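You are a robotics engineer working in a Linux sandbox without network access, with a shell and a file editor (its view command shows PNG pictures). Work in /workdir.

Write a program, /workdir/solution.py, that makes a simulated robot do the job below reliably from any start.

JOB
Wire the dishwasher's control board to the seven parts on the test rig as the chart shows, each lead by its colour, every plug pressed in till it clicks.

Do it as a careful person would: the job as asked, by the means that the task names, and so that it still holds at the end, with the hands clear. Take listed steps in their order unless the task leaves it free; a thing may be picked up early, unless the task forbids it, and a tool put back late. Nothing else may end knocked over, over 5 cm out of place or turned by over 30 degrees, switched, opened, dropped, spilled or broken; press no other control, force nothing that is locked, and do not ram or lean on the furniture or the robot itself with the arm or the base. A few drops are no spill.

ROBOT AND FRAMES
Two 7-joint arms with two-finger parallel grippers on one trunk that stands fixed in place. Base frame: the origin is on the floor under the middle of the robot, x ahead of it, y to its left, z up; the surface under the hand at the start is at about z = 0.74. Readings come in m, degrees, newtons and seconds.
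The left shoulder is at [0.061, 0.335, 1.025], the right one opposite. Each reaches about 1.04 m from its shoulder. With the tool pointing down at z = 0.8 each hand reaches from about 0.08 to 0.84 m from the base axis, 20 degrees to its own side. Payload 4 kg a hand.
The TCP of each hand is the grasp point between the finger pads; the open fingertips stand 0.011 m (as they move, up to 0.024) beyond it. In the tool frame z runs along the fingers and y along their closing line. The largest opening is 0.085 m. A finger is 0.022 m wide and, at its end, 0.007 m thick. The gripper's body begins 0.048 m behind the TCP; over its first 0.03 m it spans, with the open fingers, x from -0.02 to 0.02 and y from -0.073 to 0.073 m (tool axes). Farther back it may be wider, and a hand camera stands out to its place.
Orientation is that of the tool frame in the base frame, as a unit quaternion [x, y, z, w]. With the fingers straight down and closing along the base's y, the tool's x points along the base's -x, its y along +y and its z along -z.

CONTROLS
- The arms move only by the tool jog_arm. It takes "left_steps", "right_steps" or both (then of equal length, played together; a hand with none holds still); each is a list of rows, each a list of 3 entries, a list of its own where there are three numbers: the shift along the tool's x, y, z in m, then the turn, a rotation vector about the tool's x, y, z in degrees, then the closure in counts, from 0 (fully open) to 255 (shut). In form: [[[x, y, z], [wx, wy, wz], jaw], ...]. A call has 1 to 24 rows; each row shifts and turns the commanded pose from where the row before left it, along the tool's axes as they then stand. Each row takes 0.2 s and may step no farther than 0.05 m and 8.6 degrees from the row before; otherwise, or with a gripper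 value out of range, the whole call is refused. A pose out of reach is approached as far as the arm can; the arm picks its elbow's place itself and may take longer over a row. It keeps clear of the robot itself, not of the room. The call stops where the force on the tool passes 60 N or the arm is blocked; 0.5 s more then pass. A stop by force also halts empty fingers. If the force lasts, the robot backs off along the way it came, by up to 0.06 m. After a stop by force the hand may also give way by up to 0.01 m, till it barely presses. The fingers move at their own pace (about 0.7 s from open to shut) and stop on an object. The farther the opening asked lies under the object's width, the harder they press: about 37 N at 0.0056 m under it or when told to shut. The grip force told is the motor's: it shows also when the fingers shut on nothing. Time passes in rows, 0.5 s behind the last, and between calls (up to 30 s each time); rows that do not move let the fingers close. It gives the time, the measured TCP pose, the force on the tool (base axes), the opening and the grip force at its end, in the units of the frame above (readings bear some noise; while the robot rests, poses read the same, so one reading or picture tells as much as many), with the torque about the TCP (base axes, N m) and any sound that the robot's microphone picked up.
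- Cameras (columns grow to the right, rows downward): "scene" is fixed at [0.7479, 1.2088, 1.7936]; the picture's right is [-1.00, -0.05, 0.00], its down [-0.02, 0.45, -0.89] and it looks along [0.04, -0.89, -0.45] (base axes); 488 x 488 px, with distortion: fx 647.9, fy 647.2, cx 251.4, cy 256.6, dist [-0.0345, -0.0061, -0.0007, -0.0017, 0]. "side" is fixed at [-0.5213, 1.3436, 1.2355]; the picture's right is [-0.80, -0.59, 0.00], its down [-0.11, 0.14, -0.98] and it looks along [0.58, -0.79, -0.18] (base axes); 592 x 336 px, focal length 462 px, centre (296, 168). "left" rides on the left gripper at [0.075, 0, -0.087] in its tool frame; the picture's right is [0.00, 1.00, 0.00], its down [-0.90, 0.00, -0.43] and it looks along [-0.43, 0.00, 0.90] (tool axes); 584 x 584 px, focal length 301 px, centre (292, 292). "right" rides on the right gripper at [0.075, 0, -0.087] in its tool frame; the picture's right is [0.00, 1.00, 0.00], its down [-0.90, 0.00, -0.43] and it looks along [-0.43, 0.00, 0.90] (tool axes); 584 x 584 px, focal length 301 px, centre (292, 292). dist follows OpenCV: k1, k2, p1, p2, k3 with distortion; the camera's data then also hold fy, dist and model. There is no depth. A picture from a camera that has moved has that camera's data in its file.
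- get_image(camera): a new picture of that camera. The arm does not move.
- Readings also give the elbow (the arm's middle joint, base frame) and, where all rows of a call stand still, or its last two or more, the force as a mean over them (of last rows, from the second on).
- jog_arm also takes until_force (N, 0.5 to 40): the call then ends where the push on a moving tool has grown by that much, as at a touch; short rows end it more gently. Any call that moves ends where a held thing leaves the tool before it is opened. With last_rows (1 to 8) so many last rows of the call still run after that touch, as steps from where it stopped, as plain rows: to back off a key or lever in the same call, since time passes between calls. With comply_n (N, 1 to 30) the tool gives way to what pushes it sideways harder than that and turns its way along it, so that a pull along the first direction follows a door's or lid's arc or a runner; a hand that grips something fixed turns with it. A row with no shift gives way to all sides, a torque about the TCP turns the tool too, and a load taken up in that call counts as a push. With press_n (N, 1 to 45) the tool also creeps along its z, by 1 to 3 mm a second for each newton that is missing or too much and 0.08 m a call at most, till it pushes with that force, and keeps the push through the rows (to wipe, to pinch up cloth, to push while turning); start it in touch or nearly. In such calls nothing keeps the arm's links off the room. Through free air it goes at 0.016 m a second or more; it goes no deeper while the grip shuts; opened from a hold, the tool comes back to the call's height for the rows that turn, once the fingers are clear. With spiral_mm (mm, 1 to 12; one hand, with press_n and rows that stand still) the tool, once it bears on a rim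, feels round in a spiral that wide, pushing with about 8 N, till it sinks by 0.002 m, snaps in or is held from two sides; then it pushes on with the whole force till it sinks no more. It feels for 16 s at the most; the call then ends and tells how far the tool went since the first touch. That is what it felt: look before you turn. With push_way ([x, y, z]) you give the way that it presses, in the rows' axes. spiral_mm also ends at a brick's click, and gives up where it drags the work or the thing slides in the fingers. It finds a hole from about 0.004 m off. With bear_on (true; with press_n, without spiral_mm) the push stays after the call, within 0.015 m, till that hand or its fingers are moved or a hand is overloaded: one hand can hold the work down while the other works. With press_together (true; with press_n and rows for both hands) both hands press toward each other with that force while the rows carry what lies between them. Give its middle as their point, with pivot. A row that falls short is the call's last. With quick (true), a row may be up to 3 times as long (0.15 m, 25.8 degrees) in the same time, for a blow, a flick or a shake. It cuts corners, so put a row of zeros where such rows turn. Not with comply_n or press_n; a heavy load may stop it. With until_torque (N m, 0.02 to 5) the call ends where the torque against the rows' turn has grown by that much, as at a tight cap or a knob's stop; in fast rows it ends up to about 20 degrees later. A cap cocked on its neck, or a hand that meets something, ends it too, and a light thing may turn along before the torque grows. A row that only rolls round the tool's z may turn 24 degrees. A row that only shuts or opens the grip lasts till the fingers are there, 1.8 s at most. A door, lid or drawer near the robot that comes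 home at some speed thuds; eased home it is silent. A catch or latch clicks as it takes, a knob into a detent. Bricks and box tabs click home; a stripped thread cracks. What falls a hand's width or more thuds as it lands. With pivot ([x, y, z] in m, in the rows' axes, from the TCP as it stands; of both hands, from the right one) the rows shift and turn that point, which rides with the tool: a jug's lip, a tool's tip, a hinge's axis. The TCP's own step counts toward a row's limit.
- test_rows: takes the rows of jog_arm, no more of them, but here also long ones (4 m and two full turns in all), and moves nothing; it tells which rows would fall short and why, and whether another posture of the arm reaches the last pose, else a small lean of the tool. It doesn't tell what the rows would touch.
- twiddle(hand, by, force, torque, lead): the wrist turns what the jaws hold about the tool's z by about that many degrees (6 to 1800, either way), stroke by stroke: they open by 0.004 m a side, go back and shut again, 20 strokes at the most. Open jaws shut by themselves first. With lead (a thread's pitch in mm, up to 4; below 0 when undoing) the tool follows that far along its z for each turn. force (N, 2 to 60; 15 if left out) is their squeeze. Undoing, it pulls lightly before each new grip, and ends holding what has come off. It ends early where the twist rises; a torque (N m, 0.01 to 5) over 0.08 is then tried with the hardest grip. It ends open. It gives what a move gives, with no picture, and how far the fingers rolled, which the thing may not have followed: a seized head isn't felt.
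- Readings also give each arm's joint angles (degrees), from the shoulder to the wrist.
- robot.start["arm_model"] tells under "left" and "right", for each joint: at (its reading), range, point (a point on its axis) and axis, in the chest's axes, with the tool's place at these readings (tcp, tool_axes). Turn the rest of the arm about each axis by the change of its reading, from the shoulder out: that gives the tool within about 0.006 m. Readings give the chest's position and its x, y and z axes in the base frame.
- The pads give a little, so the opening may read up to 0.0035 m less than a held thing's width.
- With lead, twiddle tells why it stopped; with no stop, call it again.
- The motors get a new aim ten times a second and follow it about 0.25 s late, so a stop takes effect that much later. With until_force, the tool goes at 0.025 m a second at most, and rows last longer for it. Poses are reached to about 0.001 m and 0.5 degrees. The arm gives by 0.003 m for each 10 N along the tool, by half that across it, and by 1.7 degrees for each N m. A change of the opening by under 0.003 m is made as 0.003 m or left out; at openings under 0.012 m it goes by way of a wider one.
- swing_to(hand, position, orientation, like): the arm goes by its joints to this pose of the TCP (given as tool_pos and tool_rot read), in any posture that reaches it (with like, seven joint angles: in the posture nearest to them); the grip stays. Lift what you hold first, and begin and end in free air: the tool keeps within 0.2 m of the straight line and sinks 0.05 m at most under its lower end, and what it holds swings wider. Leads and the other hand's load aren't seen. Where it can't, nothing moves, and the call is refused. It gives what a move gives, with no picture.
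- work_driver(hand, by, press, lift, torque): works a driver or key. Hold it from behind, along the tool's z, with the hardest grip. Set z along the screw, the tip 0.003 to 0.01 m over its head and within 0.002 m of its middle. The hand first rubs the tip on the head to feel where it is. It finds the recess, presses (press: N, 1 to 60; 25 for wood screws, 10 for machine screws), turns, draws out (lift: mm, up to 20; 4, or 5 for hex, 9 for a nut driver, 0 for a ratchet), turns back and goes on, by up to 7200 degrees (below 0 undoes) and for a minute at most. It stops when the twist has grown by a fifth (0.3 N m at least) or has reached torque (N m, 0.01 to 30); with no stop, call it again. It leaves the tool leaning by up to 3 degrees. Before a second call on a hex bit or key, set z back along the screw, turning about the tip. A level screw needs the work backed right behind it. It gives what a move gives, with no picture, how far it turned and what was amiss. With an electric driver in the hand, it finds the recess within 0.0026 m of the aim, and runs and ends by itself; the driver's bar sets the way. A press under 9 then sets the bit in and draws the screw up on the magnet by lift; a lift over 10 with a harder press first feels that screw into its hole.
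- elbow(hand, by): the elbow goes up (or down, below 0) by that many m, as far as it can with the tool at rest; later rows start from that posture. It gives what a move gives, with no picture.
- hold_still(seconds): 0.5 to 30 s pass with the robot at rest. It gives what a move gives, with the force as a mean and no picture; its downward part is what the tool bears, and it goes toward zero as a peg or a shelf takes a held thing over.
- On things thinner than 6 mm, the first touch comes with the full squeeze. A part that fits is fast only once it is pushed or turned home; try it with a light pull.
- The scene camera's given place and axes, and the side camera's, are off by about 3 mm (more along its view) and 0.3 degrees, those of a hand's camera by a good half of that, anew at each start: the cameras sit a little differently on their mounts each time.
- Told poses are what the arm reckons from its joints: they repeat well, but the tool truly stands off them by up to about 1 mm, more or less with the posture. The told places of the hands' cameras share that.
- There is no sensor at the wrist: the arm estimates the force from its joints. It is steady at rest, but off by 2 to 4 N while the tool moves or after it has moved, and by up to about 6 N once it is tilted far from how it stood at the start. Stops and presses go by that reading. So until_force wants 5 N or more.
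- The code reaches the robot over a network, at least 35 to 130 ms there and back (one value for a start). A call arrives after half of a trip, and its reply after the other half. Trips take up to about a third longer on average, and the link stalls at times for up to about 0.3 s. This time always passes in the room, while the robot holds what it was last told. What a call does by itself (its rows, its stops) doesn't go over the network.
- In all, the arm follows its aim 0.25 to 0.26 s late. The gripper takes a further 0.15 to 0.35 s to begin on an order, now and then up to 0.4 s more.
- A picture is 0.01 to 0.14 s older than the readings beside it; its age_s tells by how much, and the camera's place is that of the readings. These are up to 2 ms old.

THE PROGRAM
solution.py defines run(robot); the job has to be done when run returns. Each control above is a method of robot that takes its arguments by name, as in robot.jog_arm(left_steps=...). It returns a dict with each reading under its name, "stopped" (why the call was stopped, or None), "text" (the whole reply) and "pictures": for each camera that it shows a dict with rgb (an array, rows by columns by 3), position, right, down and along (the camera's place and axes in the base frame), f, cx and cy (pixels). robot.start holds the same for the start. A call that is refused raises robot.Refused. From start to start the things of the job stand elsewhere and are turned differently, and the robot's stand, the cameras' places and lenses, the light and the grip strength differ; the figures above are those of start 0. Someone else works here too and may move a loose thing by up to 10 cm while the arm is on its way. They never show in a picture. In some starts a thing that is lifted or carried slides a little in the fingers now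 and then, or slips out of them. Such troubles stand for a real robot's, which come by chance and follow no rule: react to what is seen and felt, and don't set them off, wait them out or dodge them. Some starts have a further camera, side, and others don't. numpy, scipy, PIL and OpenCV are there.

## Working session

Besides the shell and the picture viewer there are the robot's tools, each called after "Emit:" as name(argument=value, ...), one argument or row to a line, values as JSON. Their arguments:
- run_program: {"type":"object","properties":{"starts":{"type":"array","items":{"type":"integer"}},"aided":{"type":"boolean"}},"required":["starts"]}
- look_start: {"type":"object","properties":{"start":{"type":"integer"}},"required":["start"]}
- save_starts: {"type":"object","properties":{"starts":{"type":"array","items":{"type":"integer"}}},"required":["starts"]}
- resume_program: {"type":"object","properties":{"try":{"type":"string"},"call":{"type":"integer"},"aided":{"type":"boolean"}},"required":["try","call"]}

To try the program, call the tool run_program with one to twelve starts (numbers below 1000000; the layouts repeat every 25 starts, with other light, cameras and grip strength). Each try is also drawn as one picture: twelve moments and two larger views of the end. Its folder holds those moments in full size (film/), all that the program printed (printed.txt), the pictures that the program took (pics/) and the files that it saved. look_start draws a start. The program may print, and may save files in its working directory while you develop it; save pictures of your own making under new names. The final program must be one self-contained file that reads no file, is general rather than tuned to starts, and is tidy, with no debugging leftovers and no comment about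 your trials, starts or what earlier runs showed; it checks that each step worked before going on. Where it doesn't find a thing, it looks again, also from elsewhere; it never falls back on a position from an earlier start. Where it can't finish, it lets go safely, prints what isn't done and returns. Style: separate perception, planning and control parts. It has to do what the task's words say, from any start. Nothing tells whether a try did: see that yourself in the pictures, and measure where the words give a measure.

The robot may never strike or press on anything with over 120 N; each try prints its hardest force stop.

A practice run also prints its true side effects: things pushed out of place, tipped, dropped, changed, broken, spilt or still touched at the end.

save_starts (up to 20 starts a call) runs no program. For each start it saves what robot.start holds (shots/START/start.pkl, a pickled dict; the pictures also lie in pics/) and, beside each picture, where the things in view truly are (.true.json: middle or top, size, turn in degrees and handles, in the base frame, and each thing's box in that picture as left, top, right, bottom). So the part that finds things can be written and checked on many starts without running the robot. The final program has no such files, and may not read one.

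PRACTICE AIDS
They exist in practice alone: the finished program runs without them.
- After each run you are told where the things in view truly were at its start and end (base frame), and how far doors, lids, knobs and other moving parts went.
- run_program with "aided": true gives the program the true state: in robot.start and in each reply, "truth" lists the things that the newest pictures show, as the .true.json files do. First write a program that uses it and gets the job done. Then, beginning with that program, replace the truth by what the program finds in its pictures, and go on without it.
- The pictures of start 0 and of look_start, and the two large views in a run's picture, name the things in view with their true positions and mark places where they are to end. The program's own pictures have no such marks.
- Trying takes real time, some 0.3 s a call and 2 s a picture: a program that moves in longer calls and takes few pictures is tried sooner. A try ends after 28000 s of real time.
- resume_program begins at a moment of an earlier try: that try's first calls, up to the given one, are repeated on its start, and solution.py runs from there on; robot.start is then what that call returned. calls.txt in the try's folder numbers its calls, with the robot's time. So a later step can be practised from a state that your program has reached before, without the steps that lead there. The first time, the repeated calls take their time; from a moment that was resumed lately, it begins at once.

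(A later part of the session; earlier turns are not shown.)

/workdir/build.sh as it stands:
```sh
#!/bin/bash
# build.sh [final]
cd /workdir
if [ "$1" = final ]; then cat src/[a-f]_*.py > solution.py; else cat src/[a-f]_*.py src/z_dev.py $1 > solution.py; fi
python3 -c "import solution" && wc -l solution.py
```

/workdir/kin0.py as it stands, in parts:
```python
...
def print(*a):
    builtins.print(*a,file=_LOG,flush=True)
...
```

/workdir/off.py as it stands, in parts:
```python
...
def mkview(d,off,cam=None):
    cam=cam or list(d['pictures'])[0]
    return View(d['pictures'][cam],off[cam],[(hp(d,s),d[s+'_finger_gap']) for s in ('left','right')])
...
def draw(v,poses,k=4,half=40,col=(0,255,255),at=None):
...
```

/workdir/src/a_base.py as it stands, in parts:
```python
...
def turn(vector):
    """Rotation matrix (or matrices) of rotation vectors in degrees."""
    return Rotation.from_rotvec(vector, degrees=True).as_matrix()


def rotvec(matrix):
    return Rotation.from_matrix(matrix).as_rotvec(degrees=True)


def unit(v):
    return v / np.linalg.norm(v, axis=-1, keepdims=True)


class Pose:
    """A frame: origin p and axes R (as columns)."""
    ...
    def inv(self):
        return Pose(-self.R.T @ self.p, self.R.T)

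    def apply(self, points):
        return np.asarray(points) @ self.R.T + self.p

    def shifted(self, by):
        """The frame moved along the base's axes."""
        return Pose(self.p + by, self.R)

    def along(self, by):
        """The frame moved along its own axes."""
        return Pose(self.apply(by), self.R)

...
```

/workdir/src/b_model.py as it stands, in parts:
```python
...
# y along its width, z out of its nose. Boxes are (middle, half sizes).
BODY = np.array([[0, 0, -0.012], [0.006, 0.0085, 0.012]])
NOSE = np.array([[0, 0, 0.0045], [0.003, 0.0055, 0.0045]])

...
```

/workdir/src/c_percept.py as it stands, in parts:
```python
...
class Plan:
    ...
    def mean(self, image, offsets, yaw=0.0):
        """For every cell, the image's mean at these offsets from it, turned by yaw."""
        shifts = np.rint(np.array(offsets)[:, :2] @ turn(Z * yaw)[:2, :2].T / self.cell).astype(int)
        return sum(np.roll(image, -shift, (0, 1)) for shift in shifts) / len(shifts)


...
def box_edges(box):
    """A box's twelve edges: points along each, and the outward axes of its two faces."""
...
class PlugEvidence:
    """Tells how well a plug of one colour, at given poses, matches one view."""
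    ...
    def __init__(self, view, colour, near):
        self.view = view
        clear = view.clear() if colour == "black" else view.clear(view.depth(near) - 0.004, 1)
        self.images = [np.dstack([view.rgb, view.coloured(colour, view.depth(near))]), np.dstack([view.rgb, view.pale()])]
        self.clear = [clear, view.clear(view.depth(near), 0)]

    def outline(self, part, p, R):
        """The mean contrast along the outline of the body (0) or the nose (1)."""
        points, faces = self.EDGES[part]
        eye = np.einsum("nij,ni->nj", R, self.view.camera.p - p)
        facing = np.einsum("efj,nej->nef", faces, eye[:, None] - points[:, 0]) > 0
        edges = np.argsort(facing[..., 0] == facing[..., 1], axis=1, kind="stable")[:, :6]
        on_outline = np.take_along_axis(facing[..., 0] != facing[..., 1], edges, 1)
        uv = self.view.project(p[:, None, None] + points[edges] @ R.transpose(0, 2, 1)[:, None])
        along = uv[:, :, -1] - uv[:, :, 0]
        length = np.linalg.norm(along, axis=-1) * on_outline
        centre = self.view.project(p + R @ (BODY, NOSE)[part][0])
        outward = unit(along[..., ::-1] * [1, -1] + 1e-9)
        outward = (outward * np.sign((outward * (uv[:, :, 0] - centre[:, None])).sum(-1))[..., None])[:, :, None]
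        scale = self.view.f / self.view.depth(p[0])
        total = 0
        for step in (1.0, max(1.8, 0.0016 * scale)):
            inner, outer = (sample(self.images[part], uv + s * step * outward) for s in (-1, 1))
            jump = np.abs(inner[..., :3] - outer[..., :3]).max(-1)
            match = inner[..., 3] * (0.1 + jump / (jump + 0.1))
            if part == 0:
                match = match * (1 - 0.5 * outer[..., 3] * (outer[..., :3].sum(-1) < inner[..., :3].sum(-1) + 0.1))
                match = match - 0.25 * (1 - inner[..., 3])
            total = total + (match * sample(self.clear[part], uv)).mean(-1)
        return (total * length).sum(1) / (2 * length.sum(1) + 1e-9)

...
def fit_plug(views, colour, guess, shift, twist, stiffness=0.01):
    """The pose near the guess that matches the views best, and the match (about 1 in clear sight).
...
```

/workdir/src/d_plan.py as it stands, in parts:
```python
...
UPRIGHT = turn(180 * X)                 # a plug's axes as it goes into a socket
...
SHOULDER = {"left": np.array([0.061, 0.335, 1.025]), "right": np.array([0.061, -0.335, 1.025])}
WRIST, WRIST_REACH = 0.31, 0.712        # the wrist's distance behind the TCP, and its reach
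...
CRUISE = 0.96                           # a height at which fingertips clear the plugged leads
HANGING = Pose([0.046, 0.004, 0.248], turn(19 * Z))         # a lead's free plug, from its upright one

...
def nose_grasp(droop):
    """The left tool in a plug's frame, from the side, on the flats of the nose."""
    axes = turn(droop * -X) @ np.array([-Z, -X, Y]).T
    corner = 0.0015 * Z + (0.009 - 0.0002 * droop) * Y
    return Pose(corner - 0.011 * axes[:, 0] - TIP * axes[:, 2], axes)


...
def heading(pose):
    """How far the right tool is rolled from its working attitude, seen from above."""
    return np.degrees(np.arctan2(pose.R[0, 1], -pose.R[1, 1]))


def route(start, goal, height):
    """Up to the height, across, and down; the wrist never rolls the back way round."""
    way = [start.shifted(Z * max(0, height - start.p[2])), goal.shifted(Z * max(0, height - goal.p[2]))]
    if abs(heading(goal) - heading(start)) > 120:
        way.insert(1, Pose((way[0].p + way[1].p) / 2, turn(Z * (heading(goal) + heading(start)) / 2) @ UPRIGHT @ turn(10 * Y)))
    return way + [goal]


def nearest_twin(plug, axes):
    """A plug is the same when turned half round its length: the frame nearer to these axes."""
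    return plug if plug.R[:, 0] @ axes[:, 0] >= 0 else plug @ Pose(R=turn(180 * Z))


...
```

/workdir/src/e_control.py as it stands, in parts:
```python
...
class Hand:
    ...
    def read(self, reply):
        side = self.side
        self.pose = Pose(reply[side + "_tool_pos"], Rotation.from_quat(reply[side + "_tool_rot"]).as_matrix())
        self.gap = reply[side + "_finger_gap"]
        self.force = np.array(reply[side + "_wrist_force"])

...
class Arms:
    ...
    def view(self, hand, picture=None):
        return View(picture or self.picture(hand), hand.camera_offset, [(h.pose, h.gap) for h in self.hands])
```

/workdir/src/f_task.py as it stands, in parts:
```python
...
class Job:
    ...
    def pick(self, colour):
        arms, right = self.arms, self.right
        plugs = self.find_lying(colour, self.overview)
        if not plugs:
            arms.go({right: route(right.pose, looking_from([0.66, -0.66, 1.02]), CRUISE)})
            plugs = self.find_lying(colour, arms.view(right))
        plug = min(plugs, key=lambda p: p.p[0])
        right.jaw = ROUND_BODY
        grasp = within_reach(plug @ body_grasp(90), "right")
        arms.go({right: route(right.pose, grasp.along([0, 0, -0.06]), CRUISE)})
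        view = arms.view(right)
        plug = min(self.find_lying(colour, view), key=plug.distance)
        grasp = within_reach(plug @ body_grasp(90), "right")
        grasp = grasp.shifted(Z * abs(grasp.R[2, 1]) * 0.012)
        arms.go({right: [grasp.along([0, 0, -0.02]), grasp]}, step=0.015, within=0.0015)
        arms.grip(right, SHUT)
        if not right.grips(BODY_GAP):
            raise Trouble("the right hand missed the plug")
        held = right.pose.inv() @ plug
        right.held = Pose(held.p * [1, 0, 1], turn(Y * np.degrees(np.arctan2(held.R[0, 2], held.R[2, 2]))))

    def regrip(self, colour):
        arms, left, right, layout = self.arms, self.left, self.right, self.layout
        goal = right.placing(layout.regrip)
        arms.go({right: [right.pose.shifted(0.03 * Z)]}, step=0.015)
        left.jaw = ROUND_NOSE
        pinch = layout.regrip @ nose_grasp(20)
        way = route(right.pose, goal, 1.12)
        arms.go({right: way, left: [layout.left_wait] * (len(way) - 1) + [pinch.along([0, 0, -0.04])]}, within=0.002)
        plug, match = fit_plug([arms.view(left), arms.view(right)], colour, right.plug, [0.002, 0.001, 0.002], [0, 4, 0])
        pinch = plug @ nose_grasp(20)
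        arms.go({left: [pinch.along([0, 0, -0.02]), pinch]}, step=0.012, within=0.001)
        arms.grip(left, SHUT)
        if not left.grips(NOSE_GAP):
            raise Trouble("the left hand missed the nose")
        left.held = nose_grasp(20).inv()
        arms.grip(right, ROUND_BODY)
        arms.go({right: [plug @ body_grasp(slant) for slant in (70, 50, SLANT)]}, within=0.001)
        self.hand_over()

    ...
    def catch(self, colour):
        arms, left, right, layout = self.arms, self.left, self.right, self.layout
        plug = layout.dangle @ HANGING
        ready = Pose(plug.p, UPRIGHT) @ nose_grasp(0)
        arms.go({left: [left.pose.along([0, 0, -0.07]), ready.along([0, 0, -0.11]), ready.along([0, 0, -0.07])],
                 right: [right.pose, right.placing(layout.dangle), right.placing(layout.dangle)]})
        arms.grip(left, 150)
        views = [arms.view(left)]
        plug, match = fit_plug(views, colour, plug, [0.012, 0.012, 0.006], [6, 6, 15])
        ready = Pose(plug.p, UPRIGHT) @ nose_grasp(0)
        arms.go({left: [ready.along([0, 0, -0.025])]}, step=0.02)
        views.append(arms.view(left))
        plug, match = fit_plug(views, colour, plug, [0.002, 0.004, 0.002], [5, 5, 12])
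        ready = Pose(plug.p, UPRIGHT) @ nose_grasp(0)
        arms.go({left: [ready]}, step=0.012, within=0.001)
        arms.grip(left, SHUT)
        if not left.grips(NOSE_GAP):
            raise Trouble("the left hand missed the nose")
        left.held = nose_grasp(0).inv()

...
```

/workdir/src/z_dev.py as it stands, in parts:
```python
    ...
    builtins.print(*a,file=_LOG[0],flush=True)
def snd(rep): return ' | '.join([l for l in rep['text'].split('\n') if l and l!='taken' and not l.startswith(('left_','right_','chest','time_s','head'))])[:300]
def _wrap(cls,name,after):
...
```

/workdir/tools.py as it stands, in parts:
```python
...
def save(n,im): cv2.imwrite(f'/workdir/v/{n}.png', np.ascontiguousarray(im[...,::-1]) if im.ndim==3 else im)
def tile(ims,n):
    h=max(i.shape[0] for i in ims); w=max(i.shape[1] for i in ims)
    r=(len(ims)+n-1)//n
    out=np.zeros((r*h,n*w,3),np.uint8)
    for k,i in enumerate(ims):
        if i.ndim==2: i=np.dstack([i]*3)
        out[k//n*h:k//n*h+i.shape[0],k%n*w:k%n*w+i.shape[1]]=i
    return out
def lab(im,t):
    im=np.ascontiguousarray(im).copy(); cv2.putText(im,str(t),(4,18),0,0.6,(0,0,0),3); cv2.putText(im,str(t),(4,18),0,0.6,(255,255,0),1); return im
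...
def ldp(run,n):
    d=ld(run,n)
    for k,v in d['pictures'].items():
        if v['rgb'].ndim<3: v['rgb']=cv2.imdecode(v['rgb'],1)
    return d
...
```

```bash
cd /workdir
cut -c1-230 runs/010_start24/log.txt | sed -n 1,75p | grep -v "pic"; for s in 0 1; do grep -A16 "== catch" runs/010_start$s/log.txt | grep -E "fit|stay"| cut -c1-200; done;  grep -E "fit|stay" runs/010_start24/log.txt | tail -4 | cut -c1-200
```

```text
== prepare t 0.0 call 0 wall 0
   mv r [ 0.584 -0.39   1.106] err [ 0.4 -0.2  0.8] 0.1 q [-22   8 -14  95  -4  43  10] f [0.7 1.9 1.4] gap 0.0851 t 15.1 c 3 right joints allow a turn about the tool's z of: [190.0, -220.0]
   mv r [ 0.583 -0.384  0.896] err [ 0.  -0.5 -0.4] 0.3 q [-17  24 -11 119  -1   3  10] f [1.7 1.5 1.8] gap 0.0851 t 17.2 c 5 right joints allow a turn about the tool's z of: [260.0, -240.0]
   mv r [ 0.583 -0.504  0.896] err [-0.6  0.   1.3] 0.1 q [-46  30 -28 112   2   9  22] f [0.  2.1 2.1] gap 0.0851 t 18.5 c 7 right joints allow a turn about the tool's z of: [270.0, -220.0]
   rig [ 579.6 -443.8  779.3] d [ 0.6 -0.3 -0.7] -0.37 [0.6 0.6 0.7 0.7 0.7 0.7 0.7 0.7 0.7 0.7 0.6 0.6 0.6 0.6]
   fit [2] 0.88 [ 651.5 -721.9  749.3] d [0.  0.5 2.1] [ 0. -0. -0.] vs truth [ 0.5 -0.4 -0.7] tilt 90 yaw -92.0
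   fit [2] 0.82 [ 613.4 -722.   749.3] d [-0.   0.6  2. ] [-2. -0. -0.] vs truth [ 0.6 -0.5 -0.7] tilt 90 yaw -90.0
   mv r [ 0.614 -0.736  0.83 ] err [ 0.  -0.1  1. ] 0.2 q [-34  64   7  38  -6  77 -49] f [-0.5  0.1  0.4] gap 0.0301 t 23.6 c 9 right joints allow a turn about the tool's z of: [130.0, -240.0]
   fit [5] 1.01 [ 652.  -721.   749.3] d [ 0. -0. -3.] [ 1. -0.  0.] vs truth [ 1.   0.5 -0.7] tilt 90 yaw -92.0
   fit [5] 1.03 [ 613.5 -720.8  749.3] d [-0.   0.5 -2.8] [-1. -0. -0.] vs truth [ 0.6  0.7 -0.7] tilt 90 yaw -90.0
   mv r [ 0.614 -0.734  0.77 ] err [ 0.3 -0.4 -0.6] 0.2 q [-34  67   5  41  -5  70 -50] f [-0.2 -0.4  1.4] gap 0.0301 t 25.6 c 11 right joints allow a turn about the tool's z of: [140.0, -240.0]
   stay r 255 {} gap 0.0173 fl [2.1 1.3 0.8] fr [ 0.  -0.4  1.2] plug  t 26.8 c 12 right joints allow a turn about the tool's z of: [140.0, -240.0]
== regrip blue t 26.8 call 12 wall 25
   mv r [ 0.614 -0.735  0.799] err [0.  0.3 0.8] 0.0 q [-34  65   5  40  -5  74 -50] f [-1.1  0.9  0.4] gap 0.0173 t 27.8 c 13 right joints allow a turn about the tool's z of: [130.0, -240.0]
   mv r [ 0.599 -0.204  1.121] err [  13.9 -529.5 -134.2] 105.0 q [-36  67   6   2  -6 110 -52] f [-0.4  0.4  0.9] gap 0.0173 t 31.5 c 15 left joints allow a turn about the tool's z of: [270.0, -130.0] | right joints allow a turn 
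   mv l [ 0.595 -0.152  1.07 ] err [-16.   52.6  -2.7] 0.1 q [-19  83 -70  95  95 -38 -37] f [ 3.3  0.9 -0.5] gap 0.0237 t 31.5 c 15 left joints allow a turn about the tool's z of: [270.0, -130.0] | right joints allow a turn about
   mv r [ 0.599 -0.204  1.121] err [-0.2  1.  -0.4] 0.4 q [  27    4    2  120  105   23 -118] f [1.4 0.2 2.1] gap 0.0168 t 36.4 c 16 left joints allow a turn about the tool's z of: [270.0, -130.0] | right joints allow a turn abou
   mv l [ 0.595 -0.152  1.07 ] err [-0.4 -0.5  0.3] 0.2 q [-12  84 -70  88  93 -37 -37] f [2.1 1.9 1.9] gap 0.0237 t 36.4 c 16 left joints allow a turn about the tool's z of: [270.0, -130.0] | right joints allow a turn about the t
   fit [6, 7] 0.55 [ 611.2 -202.8 1101.3] d [ 0.4  0.  -2. ] [ 0. -1.  0.] vs truth [ 0.6  0.2 -0.1] tilt 27 yaw 0.0
   mv l [ 0.602 -0.188  1.083] err [ 0.1  0.2 -0.2] 0.4 q [ -7  83 -71  84  91 -35 -39] f [ 0.6  3.2 -0.1] gap 0.0237 t 38.1 c 19 left joints allow a turn about the tool's z of: [270.0, -130.0]
   stay l 255 {} gap 0.0061 fl [0.6 3.3 0.1] fr [2.5 0.7 2.4] plug  t 39.5 c 20 left joints allow a turn about the tool's z of: [270.0, -130.0]
   stay r 165 {} gap 0.0301 fl [ 0.9  3.3 -0.2] fr [1.8 0.8 2.7] plug [ 610.3 -203.8 1099.7] t 40.9 c 21 right joints allow a turn about the tool's z of: [50.0, -290.0]
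   mv r [ 0.613 -0.203  1.133] err [0.  0.4 0. ] 0.3 q [  7  34 -14  44  10  97 -17] f [-1.1  0.1  1.6] gap 0.0301 t 44.2 c 22 right joints allow a turn about the tool's z of: [170.0, -210.0]
   stay r 255 {} gap 0.0168 fl [ 1.7  3.3 -0.6] fr [-0.5 -1.5  1.7] plug [ 600.8 -203.4 1112.6] t 45.6 c 23 right joints allow a turn about the tool's z of: [170.0, -210.0]
   stay l 185 {} gap 0.0227 fl [2.1 1.9 0.1] fr [-0.3  0.2  1.2] plug [ 611.  -203.  1101.1] t 47.0 c 24 left joints allow a turn about the tool's z of: [270.0, -130.0]
== catch blue t 47.0 call 24 wall 67
   mv l [ 0.646 -0.122  0.864] err [ 0.6  0.8 -1. ] 0.2 q [ -6  89 -49  63 124 -51 -43] f [ 2.5  1.6 -2.2] gap 0.0227 t 49.4 c 25 left joints allow a turn about the tool's z of: [240.0, -130.0] | right joints allow a turn about th
   mv r [ 0.587 -0.204  1.154] err [0.  0.5 0.4] 0.2 q [  7   9 -14  85  17  55 -27] f [0.8 1.4 1.5] gap 0.0168 t 49.4 c 25 left joints allow a turn about the tool's z of: [240.0, -130.0] | right joints allow a turn about the tool
   stay l 150 {} gap 0.0347 fl [ 2.5  0.9 -1.4] fr [0.8 1.6 1.1] plug  t 50.6 c 26 left joints allow a turn about the tool's z of: [240.0, -130.0]
   fit [8] 1.22 [ 653.8 -210.6  874.6] d [8.2 0.1 2.4] [ 15.  -4. -16.] vs truth [  0.9 -12.5  -6.2] tilt 5 yaw -177.0
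   mv l [ 0.654 -0.17   0.862] err [ 0.  -0.5 -0.2] 0.2 q [  0  90 -50  56 124 -50 -45] f [1.3 2.4 1.3] gap 0.0347 t 52.0 c 28 left joints allow a turn about the tool's z of: [240.0, -130.0]
   fit [8, 9] 0.70 [ 653.8 -209.   874.6] d [-0.  -1.5  0.5] [ 4.  1. -1.] vs truth [  3.8 -12.5  -5.4] tilt 5 yaw -177.0
   mv l [ 0.654 -0.194  0.862] err [-0.  -0.5  0. ] 0.0 q [  2  90 -50  54 123 -49 -46] f [ 0.5  1.7 -0.4] gap 0.0347 t 53.3 c 30 left joints allow a turn about the tool's z of: [240.0, -130.0]
   stay l 255 {} gap 0.0056 fl [ 0.6  2.  -0.3] fr [0.9 1.5 1.1] plug  t 54.6 c 31 left joints allow a turn about the tool's z of: [240.0, -130.0]
== carry_both drain pump t 54.6 call 31 wall 80
   mv l [ 0.665 -0.204  0.911] err [ 0.5  0.8 -1.1] 0.2 q [  3  86 -50  52 123 -49 -51] f [ 0.8  1.7 -0.9] gap 0.0056 t 57.6 c 32 left joints allow a turn about the tool's z of: [250.0, -130.0] | right joints allow a turn about th
   mv r [ 0.742 -0.325  0.862] err [-0.5  0.7 -0.6] 0.2 q [ -1  42  -3  90  12  14 -12] f [0.8 1.3 2.7] gap 0.0168 t 57.6 c 32 left joints allow a turn about the tool's z of: [250.0, -130.0] | right joints allow a turn about the t
== plug_in blue drain pump t 57.6 call 32 wall 87
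   mv r [ 0.742 -0.325  0.832] err [-0.2  0.1  0.1] 0.5 q [ -1  45  -3  91  12  10 -12] f [0.2 2.  1. ] gap 0.0168 t 58.6 c 33 right joints allow a turn about the tool's z of: [230.0, -240.0]
   fit [10] 0.39 [ 755.6 -323.3  802.3] d [ 0.6 -1.4  1.1] [-0.  1.  0.] vs truth [ 0.6  1.7 -0.2] tilt 1 yaw 0.0
   rig [ 580.5 -440.8  779.3] d [ 0.9  3.  -0. ] -1.4 [ 0.   0.   0.   0.   0.   0.   0.   0.   0.   0.   0.  -0.1  0.8  0. ]
   mv r [ 0.742 -0.325  0.815] err [ 0.9 -0.4 -0.1] 0.3 q [  0  47  -1  92  12   7 -12] f [0.4 0.8 2.3] gap 0.0168 t 59.8 c 35 right joints allow a turn about the tool's z of: [240.0, -240.0]
   mv r [ 0.742 -0.325  0.815] err [-0.5  0.1  0.5] 0.5 q [ -1  47  -2  91  12   8 -12] f [-0.1  1.1  1.9] gap 0.0168 t 60.6 c 36 right joints allow a turn about the tool's z of: [240.0, -240.0]
   stay r 255 {'press_n': 35, 'spiral_mm': 4} gap 0.0168 fl [ 1.3  2.4 -2.6] fr [-1.9  0.5  5.2] plug [ 756.2 -325.1  774.4] t 64.9 c 37 right joints allow a turn about the tool's z of: [350.0, -350.0] | the right tool went since 
   stay r 165 {} gap 0.0301 fl [ 1.1  2.5 -2.5] fr [0.  0.3 2.7] plug [ 756.2 -324.9  773.2] t 66.0 c 38 right joints allow a turn about the tool's z of: [350.0, -350.0]
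   mv r [ 0.712 -0.325  0.842] err [-0.3 -0.8  0.3] 0.0 q [  0  41   0 101  12   1 -12] f [1.2 1.1 1.4] gap 0.0301 t 67.2 c 39 right joints allow a turn about the tool's z of: [250.0, -250.0]
== take blue t 67.2 call 39 wall 111
   mv r [ 0.625 -0.219  0.993] err [0.4 0.5 0.5] 0.4 q [ 16  20   0 102  18  26 -29] f [1.1 0.7 1. ] gap 0.0301 t 69.4 c 40 right joints allow a turn about the tool's z of: [220.0, -240.0]
   fit [11, 12] 0.86 [ 665.8 -210.5  925.8] d [ 0.4 -8.5 -3.3] [-2. -0.  0.] vs truth [ 0.8 -1.3 -1.7] tilt 5 yaw 180.0
   mv r [ 0.652 -0.21   0.955] err [ 0.5 -0.3 -0. ] 0.4 q [ 18  26   3  99  21  23 -32] f [1.  1.  2.1] gap 0.0301 t 71.2 c 43 right joints allow a turn about the tool's z of: [220.0, -240.0]
   stay r 255 {} gap 0.0173 fl [-0.1 -0.1 -3.4] fr [1.2 2.6 2.3] plug  t 72.6 c 44 right joints allow a turn about the tool's z of: [220.0, -240.0]
   stay l 185 {} gap 0.0227 fl [-0.2  1.4 -1.9] fr [0.8 0.2 1.6] plug [ 665.3 -219.   922.3] t 73.8 c 45 left joints allow a turn about the tool's z of: [250.0, -120.0]
   mv l [ 0.665 -0.153  0.91 ] err [-0.4 -0.1  0. ] 0.2 q [ -2  85 -49  58 123 -51 -49] f [ 1.   2.2 -0.8] gap 0.0227 t 74.8 c 46 left joints allow a turn about the tool's z of: [250.0, -130.0]
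   mv l [ 0.61  -0.058  1.058] err [ 0.4 -0.2  1.1] 0.2 q [-18  66 -54  81 121 -49 -52] f [ 3.1 -0.7 -0.4] gap 0.0227 t 76.8 c 47 left joints allow a turn about the tool's z of: [260.0, -130.0] | right joints allow a turn about th
   mv r [ 0.567 -0.306  0.898] err [ 0.7 -0.8  1.4] 0.2 q [  6  21   3 122  23   3 -27] f [1.  2.1 2. ] gap 0.0173 t 76.8 c 47 left joints allow a turn about the tool's z of: [260.0, -130.0] | right joints allow a turn about the t
== plug_in blue J1 t 76.8 call 47 wall 130
   mv r [ 0.567 -0.306  0.838] err [-0.1 -0.4 -0.7] 0.4 q [ 13  30  12 126  21 -10 -27] f [0.4 1.8 1.3] gap 0.0173 t 77.8 c 48 right joints allow a turn about the tool's z of: [260.0, -270.0]
   fit [13] 0.56 [ 579.7 -306.7  808.3] d [-0.5  0.4  0.3] [-0.  0. -0.] vs truth [-0.3 -0.7 -1.2] tilt 1 yaw -180.0
   rig [ 580.2 -443.8  779.3] d [ 0.6 -0.   0. ] -0.37 [-0.1  0.8  0.8  0.8  0.   0.   0.   0.8  0.8  0.   0.   0.8  0. ]
   mv r [ 0.567 -0.306  0.821] err [ 0.1  0.1 -0. ] 0.3 q [ 14  33  14 127  20 -14 -26] f [1.5 1.1 1.3] gap 0.0173 t 79.2 c 50 right joints allow a turn about the tool's z of: [260.0, -270.0]
   stay r 255 {'press_n': 35, 'spiral_mm': 4} gap 0.0168 fl [ 1.9  0.5 -0.2] fr [1.3 1.6 1.6] plug [ 582.5 -305.5  778.9] t 82.7 c 51 right joints allow a turn about the tool's z of: [280.0, -300.0] | the right tool went since the
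   stay l 150 {} gap 0.0348 fl [3.5 0.9 1.5] fr [1.1 1.4 1.8] plug  t 53.5 c 27 left joints allow a turn about the tool's z of: [240.0, -140.0]
   fit [8] 1.15 [ 648.9 -146.6  874. ] d [ 1.7 -3.9  3. ] [13. -7.  1.] vs truth [  0.2 -12.5  -6.7] tilt 4 yaw -159.0
   fit [8, 9] 1.02 [ 648.9 -144.2  874.2] d [-0.8 -2.2  0.5] [ 4. -1. -1.] vs truth [  0.1 -10.7  -6.8] tilt 4 yaw -159.0
   stay l 255 {} gap 0.0 fl [2.9 1.5 2.1] fr [1.1 1.4 1.9] plug  t 57.6 c 32 left joints allow a turn about the tool's z of: [240.0, -130.0]
   stay l 150 {} gap 0.0349 fl [-3.1  0.9 -0.5] fr [ 1.2 -1.1 -2.1] plug  t 61.0 c 27 left joints allow a turn about the tool's z of: [240.0, -140.0]
   fit [8] 1.09 [ 649.7 -142.1  874. ] d [ 2.4 -4.3  3. ] [14. -8. -2.] vs truth [ -0.9 -14.1  -6.8] tilt 4 yaw -158.0
   fit [8, 9] 0.96 [ 649.3 -141.1  874. ] d [-0.6 -0.8  0.2] [ 3. -1.  1.] vs truth [ -1.3 -13.6  -6.9] tilt 4 yaw -158.0
   stay l 255 {} gap 0.0 fl [-3.8 -0.7 -0.1] fr [ 1.3 -1.1 -2.3] plug  t 65.5 c 32 left joints allow a turn about the tool's z of: [240.0, -130.0]
   stay l 150 {} gap 0.0347 fl [1.3 2.3 0. ] fr [0.3 0.6 1.4] plug  t 121.2 c 74 left joints allow a turn about the tool's z of: [240.0, -130.0]
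   fit [17] 1.21 [ 650.1 -208.3  879.7] d [ 4.  -0.8 -2.7] [15. -6. -7.] vs truth [ -0.7 -14.3  -6.1] tilt 5 yaw -166.0
   fit [17, 18] 1.01 [ 650.  -205.6  880. ] d [-0.6 -2.6  0.4] [ 3. -0. -4.] vs truth [ -0.7 -12.   -5.9] tilt 5 yaw -166.0
   stay l 255 {} gap 0.0 fl [ 2.5  3.1 -0.1] fr [0.4 0.7 1.4] plug  t 125.3 c 79 left joints allow a turn about the tool's z of: [240.0, -130.0]
```

```bash
cd /workdir && sed -i "s/not l.startswith(('left_','right_','chest','time_s','head'))/not l.startswith(('left_','right_','chest','time_s','head','left joints','right joints'))/" src/z_dev.py && cat >> off.py <<'E'
def pv(run,n):
    d=ldp(run,'p%03d'%n); v=mkview(d,d['off']); v.d=d; v.n=n; return v
def fits(run): return pickle.load(open(f'/workdir/runs/{run}/fits.pkl','rb'))
def tr(v,col,P):
    T=[t for t in v.d['truth'] or [] if t['name']==col+' harness plug']
    if not T: return None
    return min(T,key=lambda t:np.linalg.norm(P.apply([0,0,-.0075])-t['centre']))
E
python3 - <<'E'
from off import *
ims=[]
for run in ['010_start0','010_start24']:
    for f in fits(run):
        if f['step'] in('catch',) and len(f['views'])==2 or (run=='010_start24' and f['step'] in ('regrip','take','plug_in') and f['colour']=='blue'):
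            for n in f['views']:
                v=pv(run,n); P=Pose(*f['fit']); ims.append(lab(draw(v,[P],3,48),f['step']+str(n)))
save('a',tile(ims,6))
E
grep -h "tool went" runs/010_start24/log.txt | sed 's/.*the right tool went/went/'
```

```text
went since the first touch: [-0.0009, 0.0004, -0.0091] | heard: snap | stopped in row 6 (right hand): it sank and bears again, or is held from two sides; the commanded pose is now the measured one
went since the first touch: [-0.0001, 0.0004, -0.0078] | heard: snap | stopped in row 6 (right hand): it sank and bears again, or is held from two sides; the commanded pose is now the measured one
```

View /workdir/v/a.png

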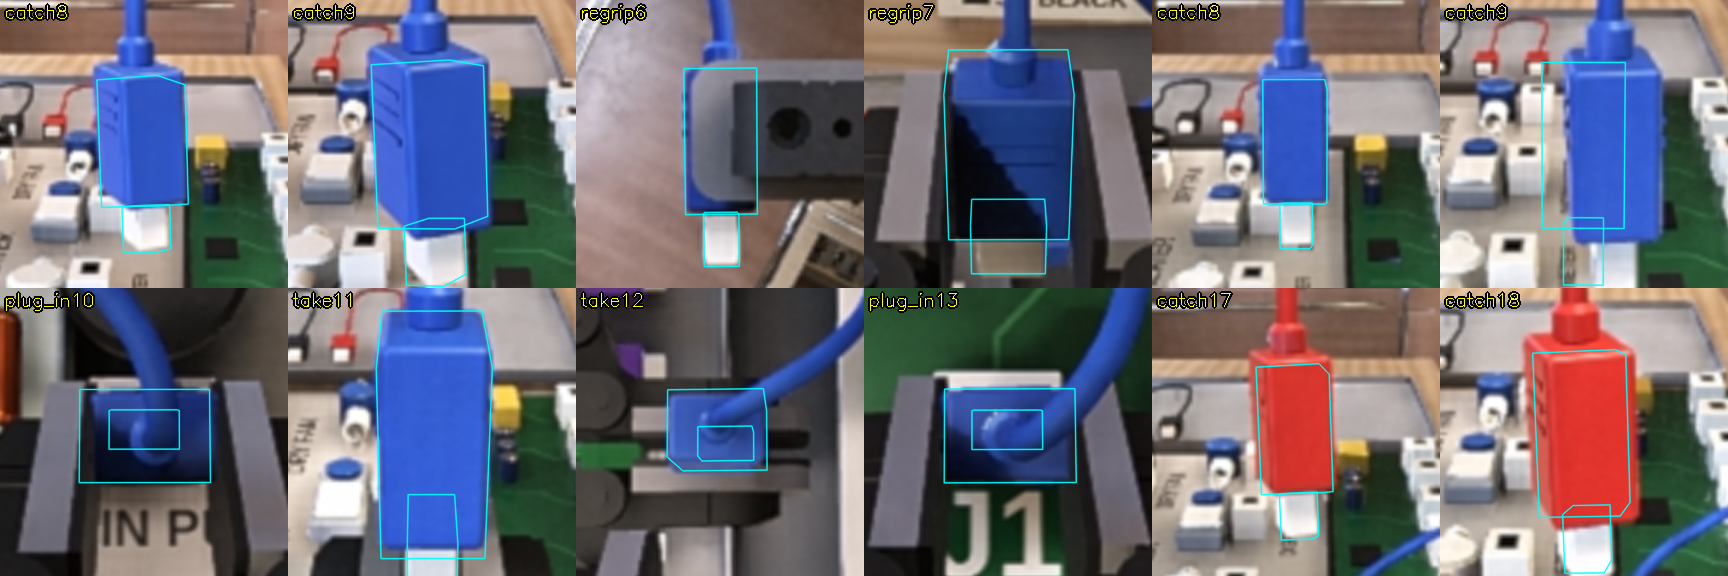

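```bash
cd /workdir && python3 - <<'E'
s=open('src/c_percept.py').read()
s=s.replace('''                match = match * (1 - 0.5 * outer[..., 3] * (outer[..., :3].sum(-1) < inner[..., :3].sum(-1) + 0.1))
                match = match - 0.25 * (1 - inner[..., 3])
''','''                match = match * (1 - self.spill * outer[..., 3]) - 0.25 * (1 - inner[..., 3])
''').replace('''        self.view = view
        clear =''','''        self.view, self.spill = view, 0.5 if colour == "black" else 0.85
        clear =''')
open('src/c_percept.py','w').write(s)
s=open('src/d_plan.py').read()
s=s.replace("(0.009 - 0.0002 * droop)","(0.013 - 0.0003 * droop)")
i=s.index("def route"); j=s.index("def nearest_twin")
s=s[:i]+'''def raised(pose, height):
    """The right tool's pose at this height at least, drawn in as far as the arm needs."""
    pose = pose.shifted(Z * max(0, height - pose.p[2]))
    while np.linalg.norm(pose.apply(-WRIST * Z) - SHOULDER["right"]) > WRIST_REACH + 0.001:
        pose = pose.shifted(0.005 * unit((SHOULDER["right"] - pose.p) * [1, 1, 0]))
    return pose


def between(start, goal):
    return Pose((start.p + goal.p) / 2, start.R @ turn(rotvec(start.R.T @ goal.R) / 2))


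def route(start, goal, height=CRUISE):
    """Up to the height, across, and down; the right wrist never rolls the back way round."""
    way = [raised(start, height), raised(goal, height)]
    if abs(heading(goal) - heading(start)) > 120:
        way.insert(1, Pose(between(*way).p, turn(Z * (heading(goal) + heading(start)) / 2) @ UPRIGHT @ turn(10 * Y)))
    return way + [goal]


'''+s[j:]
open('src/d_plan.py','w').write(s)
s=open('src/f_task.py').read()
s=s.replace('''        way = route(right.pose, goal, 1.12)
''','''        way = [raised(right.pose, 0.9), raised(Pose(right.pose.p, between(right.pose, goal).R), 1.11), goal]
''').replace('''        views = [arms.view(left)]
        plug, match = fit_plug(views,''','''        plug, match = fit_plug([arms.view(left)],''').replace('''        views.append(arms.view(left))
        plug, match = fit_plug(views, colour, plug, [0.002, 0.004, 0.002], [5, 5, 12])''','''        plug, match = fit_plug([arms.view(left)], colour, plug, [0.003, 0.004, 0.002], [4, 4, 10])''').replace(", CRUISE)",")")
open('src/f_task.py','w').write(s)
E
python3 - <<'E'
from off import *
ims=[]
for run in ['010_start0','010_start1','010_start24']:
    for f in fits(run):
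        if f['step']=='catch' and len(f['views'])==2:
            P=Pose([.6,f['fit'][0][1]+.004,1.125],UPRIGHT)@HANGING
            for n,sp in zip(f['views'],[([0.012, 0.012, 0.006], [6, 6, 15]),([0.003, 0.004, 0.002], [4, 4, 10])]):
                v=pv(run,n); P,m=fit_plug([v],f['colour'],P,*sp); t=tr(v,f['colour'],P); print(n,round(m,2),(P.apply([0,0,-.0075])-t['centre'])*1e3,rotvec(UPRIGHT.T@P.R),t['yaw'],t['tilt'])
E
./build.sh
```

```text
8 1.02 [-0.02 -3.3  -2.52] [ 6.79 -4.3  14.76] -159.0 4
9 0.94 [-0.14  1.12 -1.02] [12.7  -4.59 16.06] -159.0 4
8 1.0 [-1.13 -2.85 -1.42] [10.18 -4.85 13.06] -158.0 4
9 0.89 [-1.78 -3.33 -1.51] [13.29 -4.71 17.98] -158.0 4
8 1.1 [ 0.69 -7.79 -2.6 ] [ 1.45 -1.6   1.87] -177.0 5
9 1.1 [-0.26 -4.53 -1.94] [ 5.18 -1.17 -4.41] -177.0 5
17 1.1 [ -0.67 -14.9   -6.45] [15.82 -4.23 12.53] -166.0 5
18 0.93 [ -1.16 -11.19  -6.57] [14.82 -5.69 16.31] -166.0 5
826 solution.py
```

```bash
cd /workdir && cat > /tmp/t.py <<'E'
from off import *
ims=[]
H=Pose([0.047, -0.004, 0.246], turn([0,-4.5,0])@turn(14 * Z))
for run in ['010_start0','010_start1','010_start24']:
    for f in fits(run):
        if f['step']=='catch' and len(f['views'])==2:
            P=Pose([.6,f['fit'][0][1]+.004,1.125],UPRIGHT)@H
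            for n,sp in zip(f['views'],[([0.012, 0.012, 0.006], [2, 2, 15]),([0.003, 0.004, 0.002], [1, 1, 10])]):
                v=pv(run,n); P,m=fit_plug([v],f['colour'],P,*sp); t=tr(v,f['colour'],P); print(n,round(m,2),(P.apply([0,0,-.0075])-t['centre'])*1e3,rotvec(UPRIGHT.T@P.R),t['yaw'],t['tilt'])
                ims.append(draw(v,[P,P.shifted(t['centre']-P.apply([0,0,-.0075]))],4,50))
save('a',tile(ims,4))
E
python3 /tmp/t.py
```

```text
8 0.97 [ 0.04 -5.86 -3.22] [ 2.54 -3.83 15.91] -159.0 4
9 0.81 [-0.23 -6.63 -3.94] [ 2.81 -3.7  19.18] -159.0 4
8 0.9 [ -0.93 -10.49  -4.02] [ 1.75 -4.16 15.94] -158.0 4
9 0.8 [-2.16 -8.95 -4.14] [ 1.83 -4.57 19.3 ] -158.0 4
8 1.09 [ 0.65 -8.18 -2.76] [ 0.91 -2.15  2.24] -177.0 5
9 1.07 [-0.26 -5.55 -2.19] [ 1.27 -1.41 -4.96] -177.0 5
17 1.11 [-0.05 -4.09 -0.84] [  1.42  -2.38 -11.99] -166.0 5
18 1.08 [-0.21 -4.93 -1.93] [  1.83  -2.49 -14.77] -166.0 5
```

View /workdir/v/a.png

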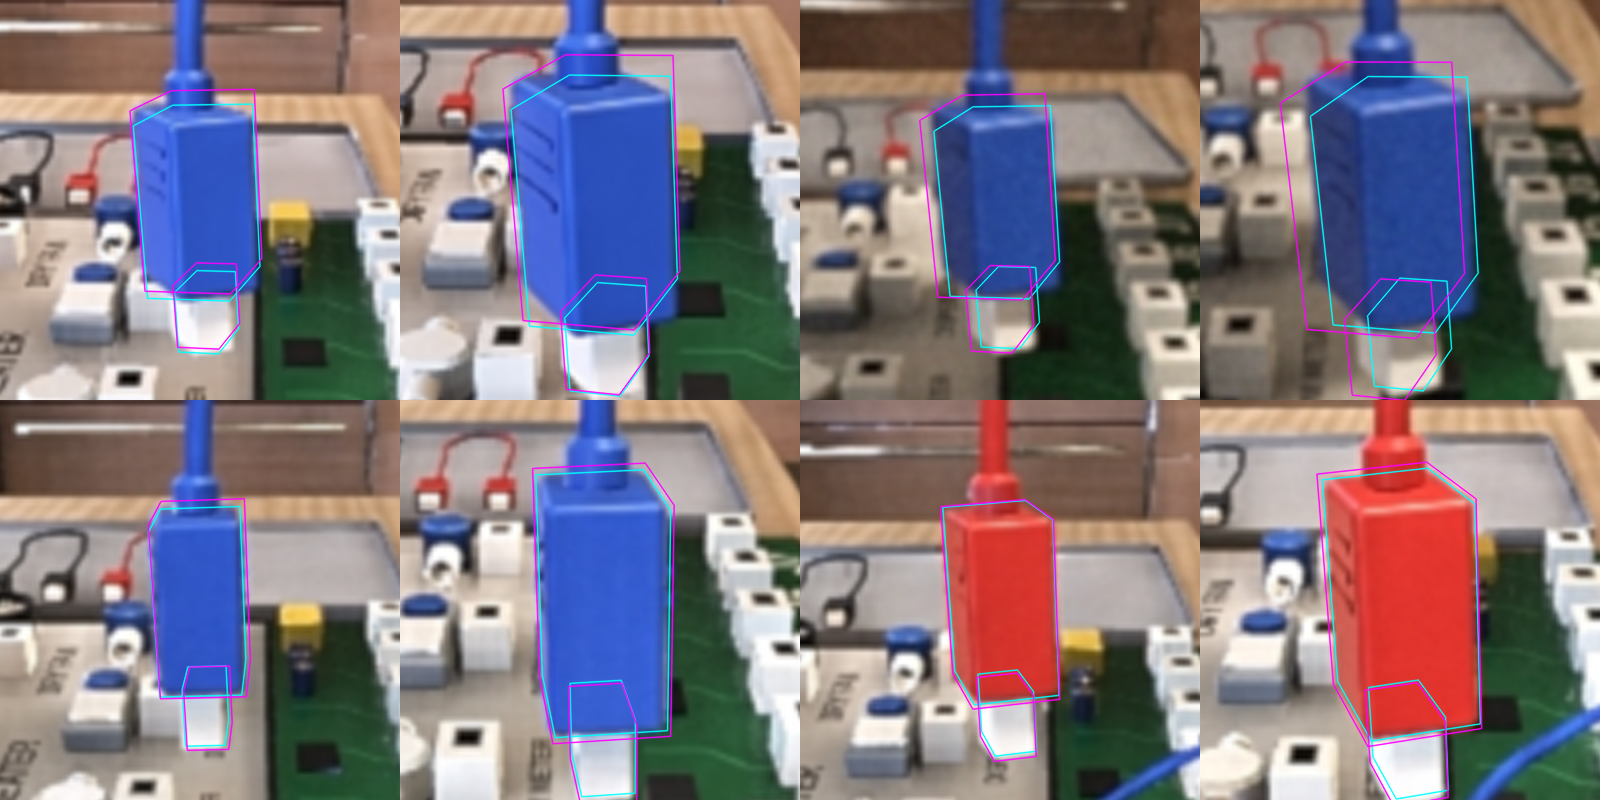

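```bash
cd /workdir && cat > /tmp/t.py <<'E'
from off import *
items=[]
for run in ['010_start0','010_start1','010_start24']:
    for f in fits(run):
        if f['step']=='catch' and len(f['views'])==2:
            for n in f['views']:
                v=pv(run,n); t=tr(v,f['colour'],Pose(*f['fit'])); R=UPRIGHT@turn([0,-4,0])@turn(-Z*((t['yaw']+90)%180-90))
                items.append((v,f['colour'],Pose(t['centre'],R).along([0,0,.0075])))
        if f['step']=='pick' and f['m']>0.95 and f['views'][0]>4:
            v=pv(run,f['views'][0]); items.append((v,f['colour'],Pose(*f['fit'])))
print(len(items))
B0,N0=BODY.copy(),NOSE.copy()
def ev(d):
    BODY[:]=B0; NOSE[:]=N0; BODY[1]+=d[:3]; BODY[0,2]=-BODY[1,2]; NOSE[1]+=d[3:]; NOSE[0,2]=NOSE[1,2]
    PlugEvidence.EDGES=[box_edges(BODY),box_edges(NOSE)]
    R=[fit_plug([v],c,P,[.0006,.0006,.0006],[2,2,4]) for v,c,P in items]
    return np.mean([m for _,m in R]),R
d=np.zeros(6)
for k in range(6):
    g=np.array([-1,-.6,-.3,0,.3])*1e-3; sc=[]
    for x in g:
        e=d.copy(); e[k]=x; sc.append(ev(e)[0])
    d[k]=g[np.argmax(sc)]; print(k,np.round(np.array(sc)*100,1))
m,R=ev(d); print(BODY*1e3,NOSE*1e3)
for (v,c,P),(Q,m) in zip(items,R): print((P.inv()@Q).p*1e3,rotvec((P.inv()@Q).R).round(),round(m,2))
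E
time python3 /tmp/t.py
```

```text
11
0 [101.8 102.2 102.7 101.7  99.5]
1 [101.8 102.3 102.6 102.7 101.6]
2 [103.5 106.3 105.8 102.7  99.9]
3 [104.6 105.8 106.3 106.3 105.8]
4 [106.2 106.3 106.5 106.3 106.1]
5 [100.5 102.8 105.1 106.5 106.9]
[[  0.    0.  -11.4]
 [  5.7   8.5  11.4]] [[0.  0.  4.8]
 [2.7 5.2 4.8]]
[ 1.02 -0.2   0.57] [1. 1. 0.] 1.1
[ 0.94 -0.4   0.26] [2. 2. 1.] 1.09
[-0.35 -0.26 -0.12] [1. 1. 2.] 1.08
[-0.87 -0.29 -0.33] [1. 2. 1.] 1.07
[ 0.06 -0.05 -0.35] [0. 0. 1.] 0.98
[ 0.07 -0.27 -0.24] [ 1.  0. -3.] 1.02
[ 0.7  -0.04 -0.22] [1. 2. 5.] 1.1
[ 0.29  0.16 -0.56] [ 0.  3. -2.] 1.07
[ 0.   -0.07 -0.12] [-0. -0. -1.] 1.02
[ 0.07 -0.04 -0.65] [0. 2. 1.] 1.11
[ 0.01 -0.27 -0.51] [ 2.  2. -1.] 1.1
real	0m22.778s
user	0m21.805s
sys	0m0.797s
```

```bash
cd /workdir && python3 - <<'E'
s=open('src/b_model.py').read()
s=s.replace("BODY = np.array([[0, 0, -0.012], [0.006, 0.0085, 0.012]])","BODY = np.array([[0, 0, -0.0114], [0.0057, 0.0083, 0.0114]])").replace("[[0, 0, 0.0045], [0.003, 0.0055, 0.0045]]","[[0, 0, 0.0047], [0.0028, 0.0053, 0.0047]]")
open('src/b_model.py','w').write(s)
s=open('src/d_plan.py').read()
s=s.replace("HANGING = Pose([0.046, 0.004, 0.248], turn(19 * Z))         #","HANGING = Pose([0.047, -0.003, 0.244], turn(-3 * Y))       #")
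open('src/d_plan.py','w').write(s)
s=open('src/f_task.py').read()
s=s.replace('''        plug, match = fit_plug([arms.view(left)], colour, plug, [0.012, 0.012, 0.006], [6, 6, 15])
''','''        view = arms.view(left)
        plug, match = max((fit_plug([view], colour, plug @ Pose(R=turn(yaw * Z)), [0.01, 0.01, 0.005], [2, 2, 8])
                           for yaw in (-20, 0, 20)), key=lambda fit: fit[1])
''').replace("[0.003, 0.004, 0.002], [4, 4, 10])","[0.003, 0.004, 0.002], [1.5, 1.5, 8])")
open('src/f_task.py','w').write(s)
E
cat > /tmp/t.py <<'E'
from off import *
for run in ['010_start0','010_start1','010_start24']:
    for f in fits(run):
        if f['step']=='catch' and len(f['views'])==2:
            P=Pose([.6,f['fit'][0][1]+.004,1.125],UPRIGHT)@HANGING
            v=pv(run,f['views'][0]); P,m=max((fit_plug([v], f['colour'], P @ Pose(R=turn(yaw * Z)), [0.01, 0.01, 0.005], [2, 2, 8]) for yaw in (-20, 0, 20)), key=lambda fit: fit[1])
            t=tr(v,f['colour'],P); print(round(m,2),(P.apply([0,0,-.0072])-t['centre'])*1e3,rotvec(UPRIGHT.T@P.R),t['yaw'],t['tilt'])
            v=pv(run,f['views'][1]); P,m=fit_plug([v],f['colour'],P,[0.003, 0.004, 0.002], [1.5, 1.5, 8]); t=tr(v,f['colour'],P); print('    ',round(m,2),(P.apply([0,0,-.0072])-t['centre'])*1e3,rotvec(UPRIGHT.T@P.R),t['yaw'],t['tilt'])
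E
python3 /tmp/t.py; sed -i 's/-.0075/-.0072/g' src/z_dev.py off.py; ./build.sh
```

```text
1.1 [ 0.7   1.19 -0.78] [  1.59  -2.57 -20.84] -159.0 4
     1.09 [ 0.55  1.18 -0.3 ] [  2.8   -2.38 -20.01] -159.0 4
1.08 [-0.52  0.15 -0.1 ] [  1.57  -3.07 -20.53] -158.0 4
     1.09 [-1.12 -1.02 -0.18] [  2.53  -2.06 -22.1 ] -158.0 4
1.11 [ 0.47 -1.05 -0.38] [ 0.51 -1.81  1.96] -177.0 5
     1.08 [-0.02 -0.35  0.17] [ 0.89 -1.14 -5.15] -177.0 5
1.12 [-0.14  2.32  1.15] [  1.2   -2.21 -12.14] -166.0 5
     1.09 [-0.19  0.51  0.44] [  2.03  -2.54 -14.67] -166.0 5
828 solution.py
```

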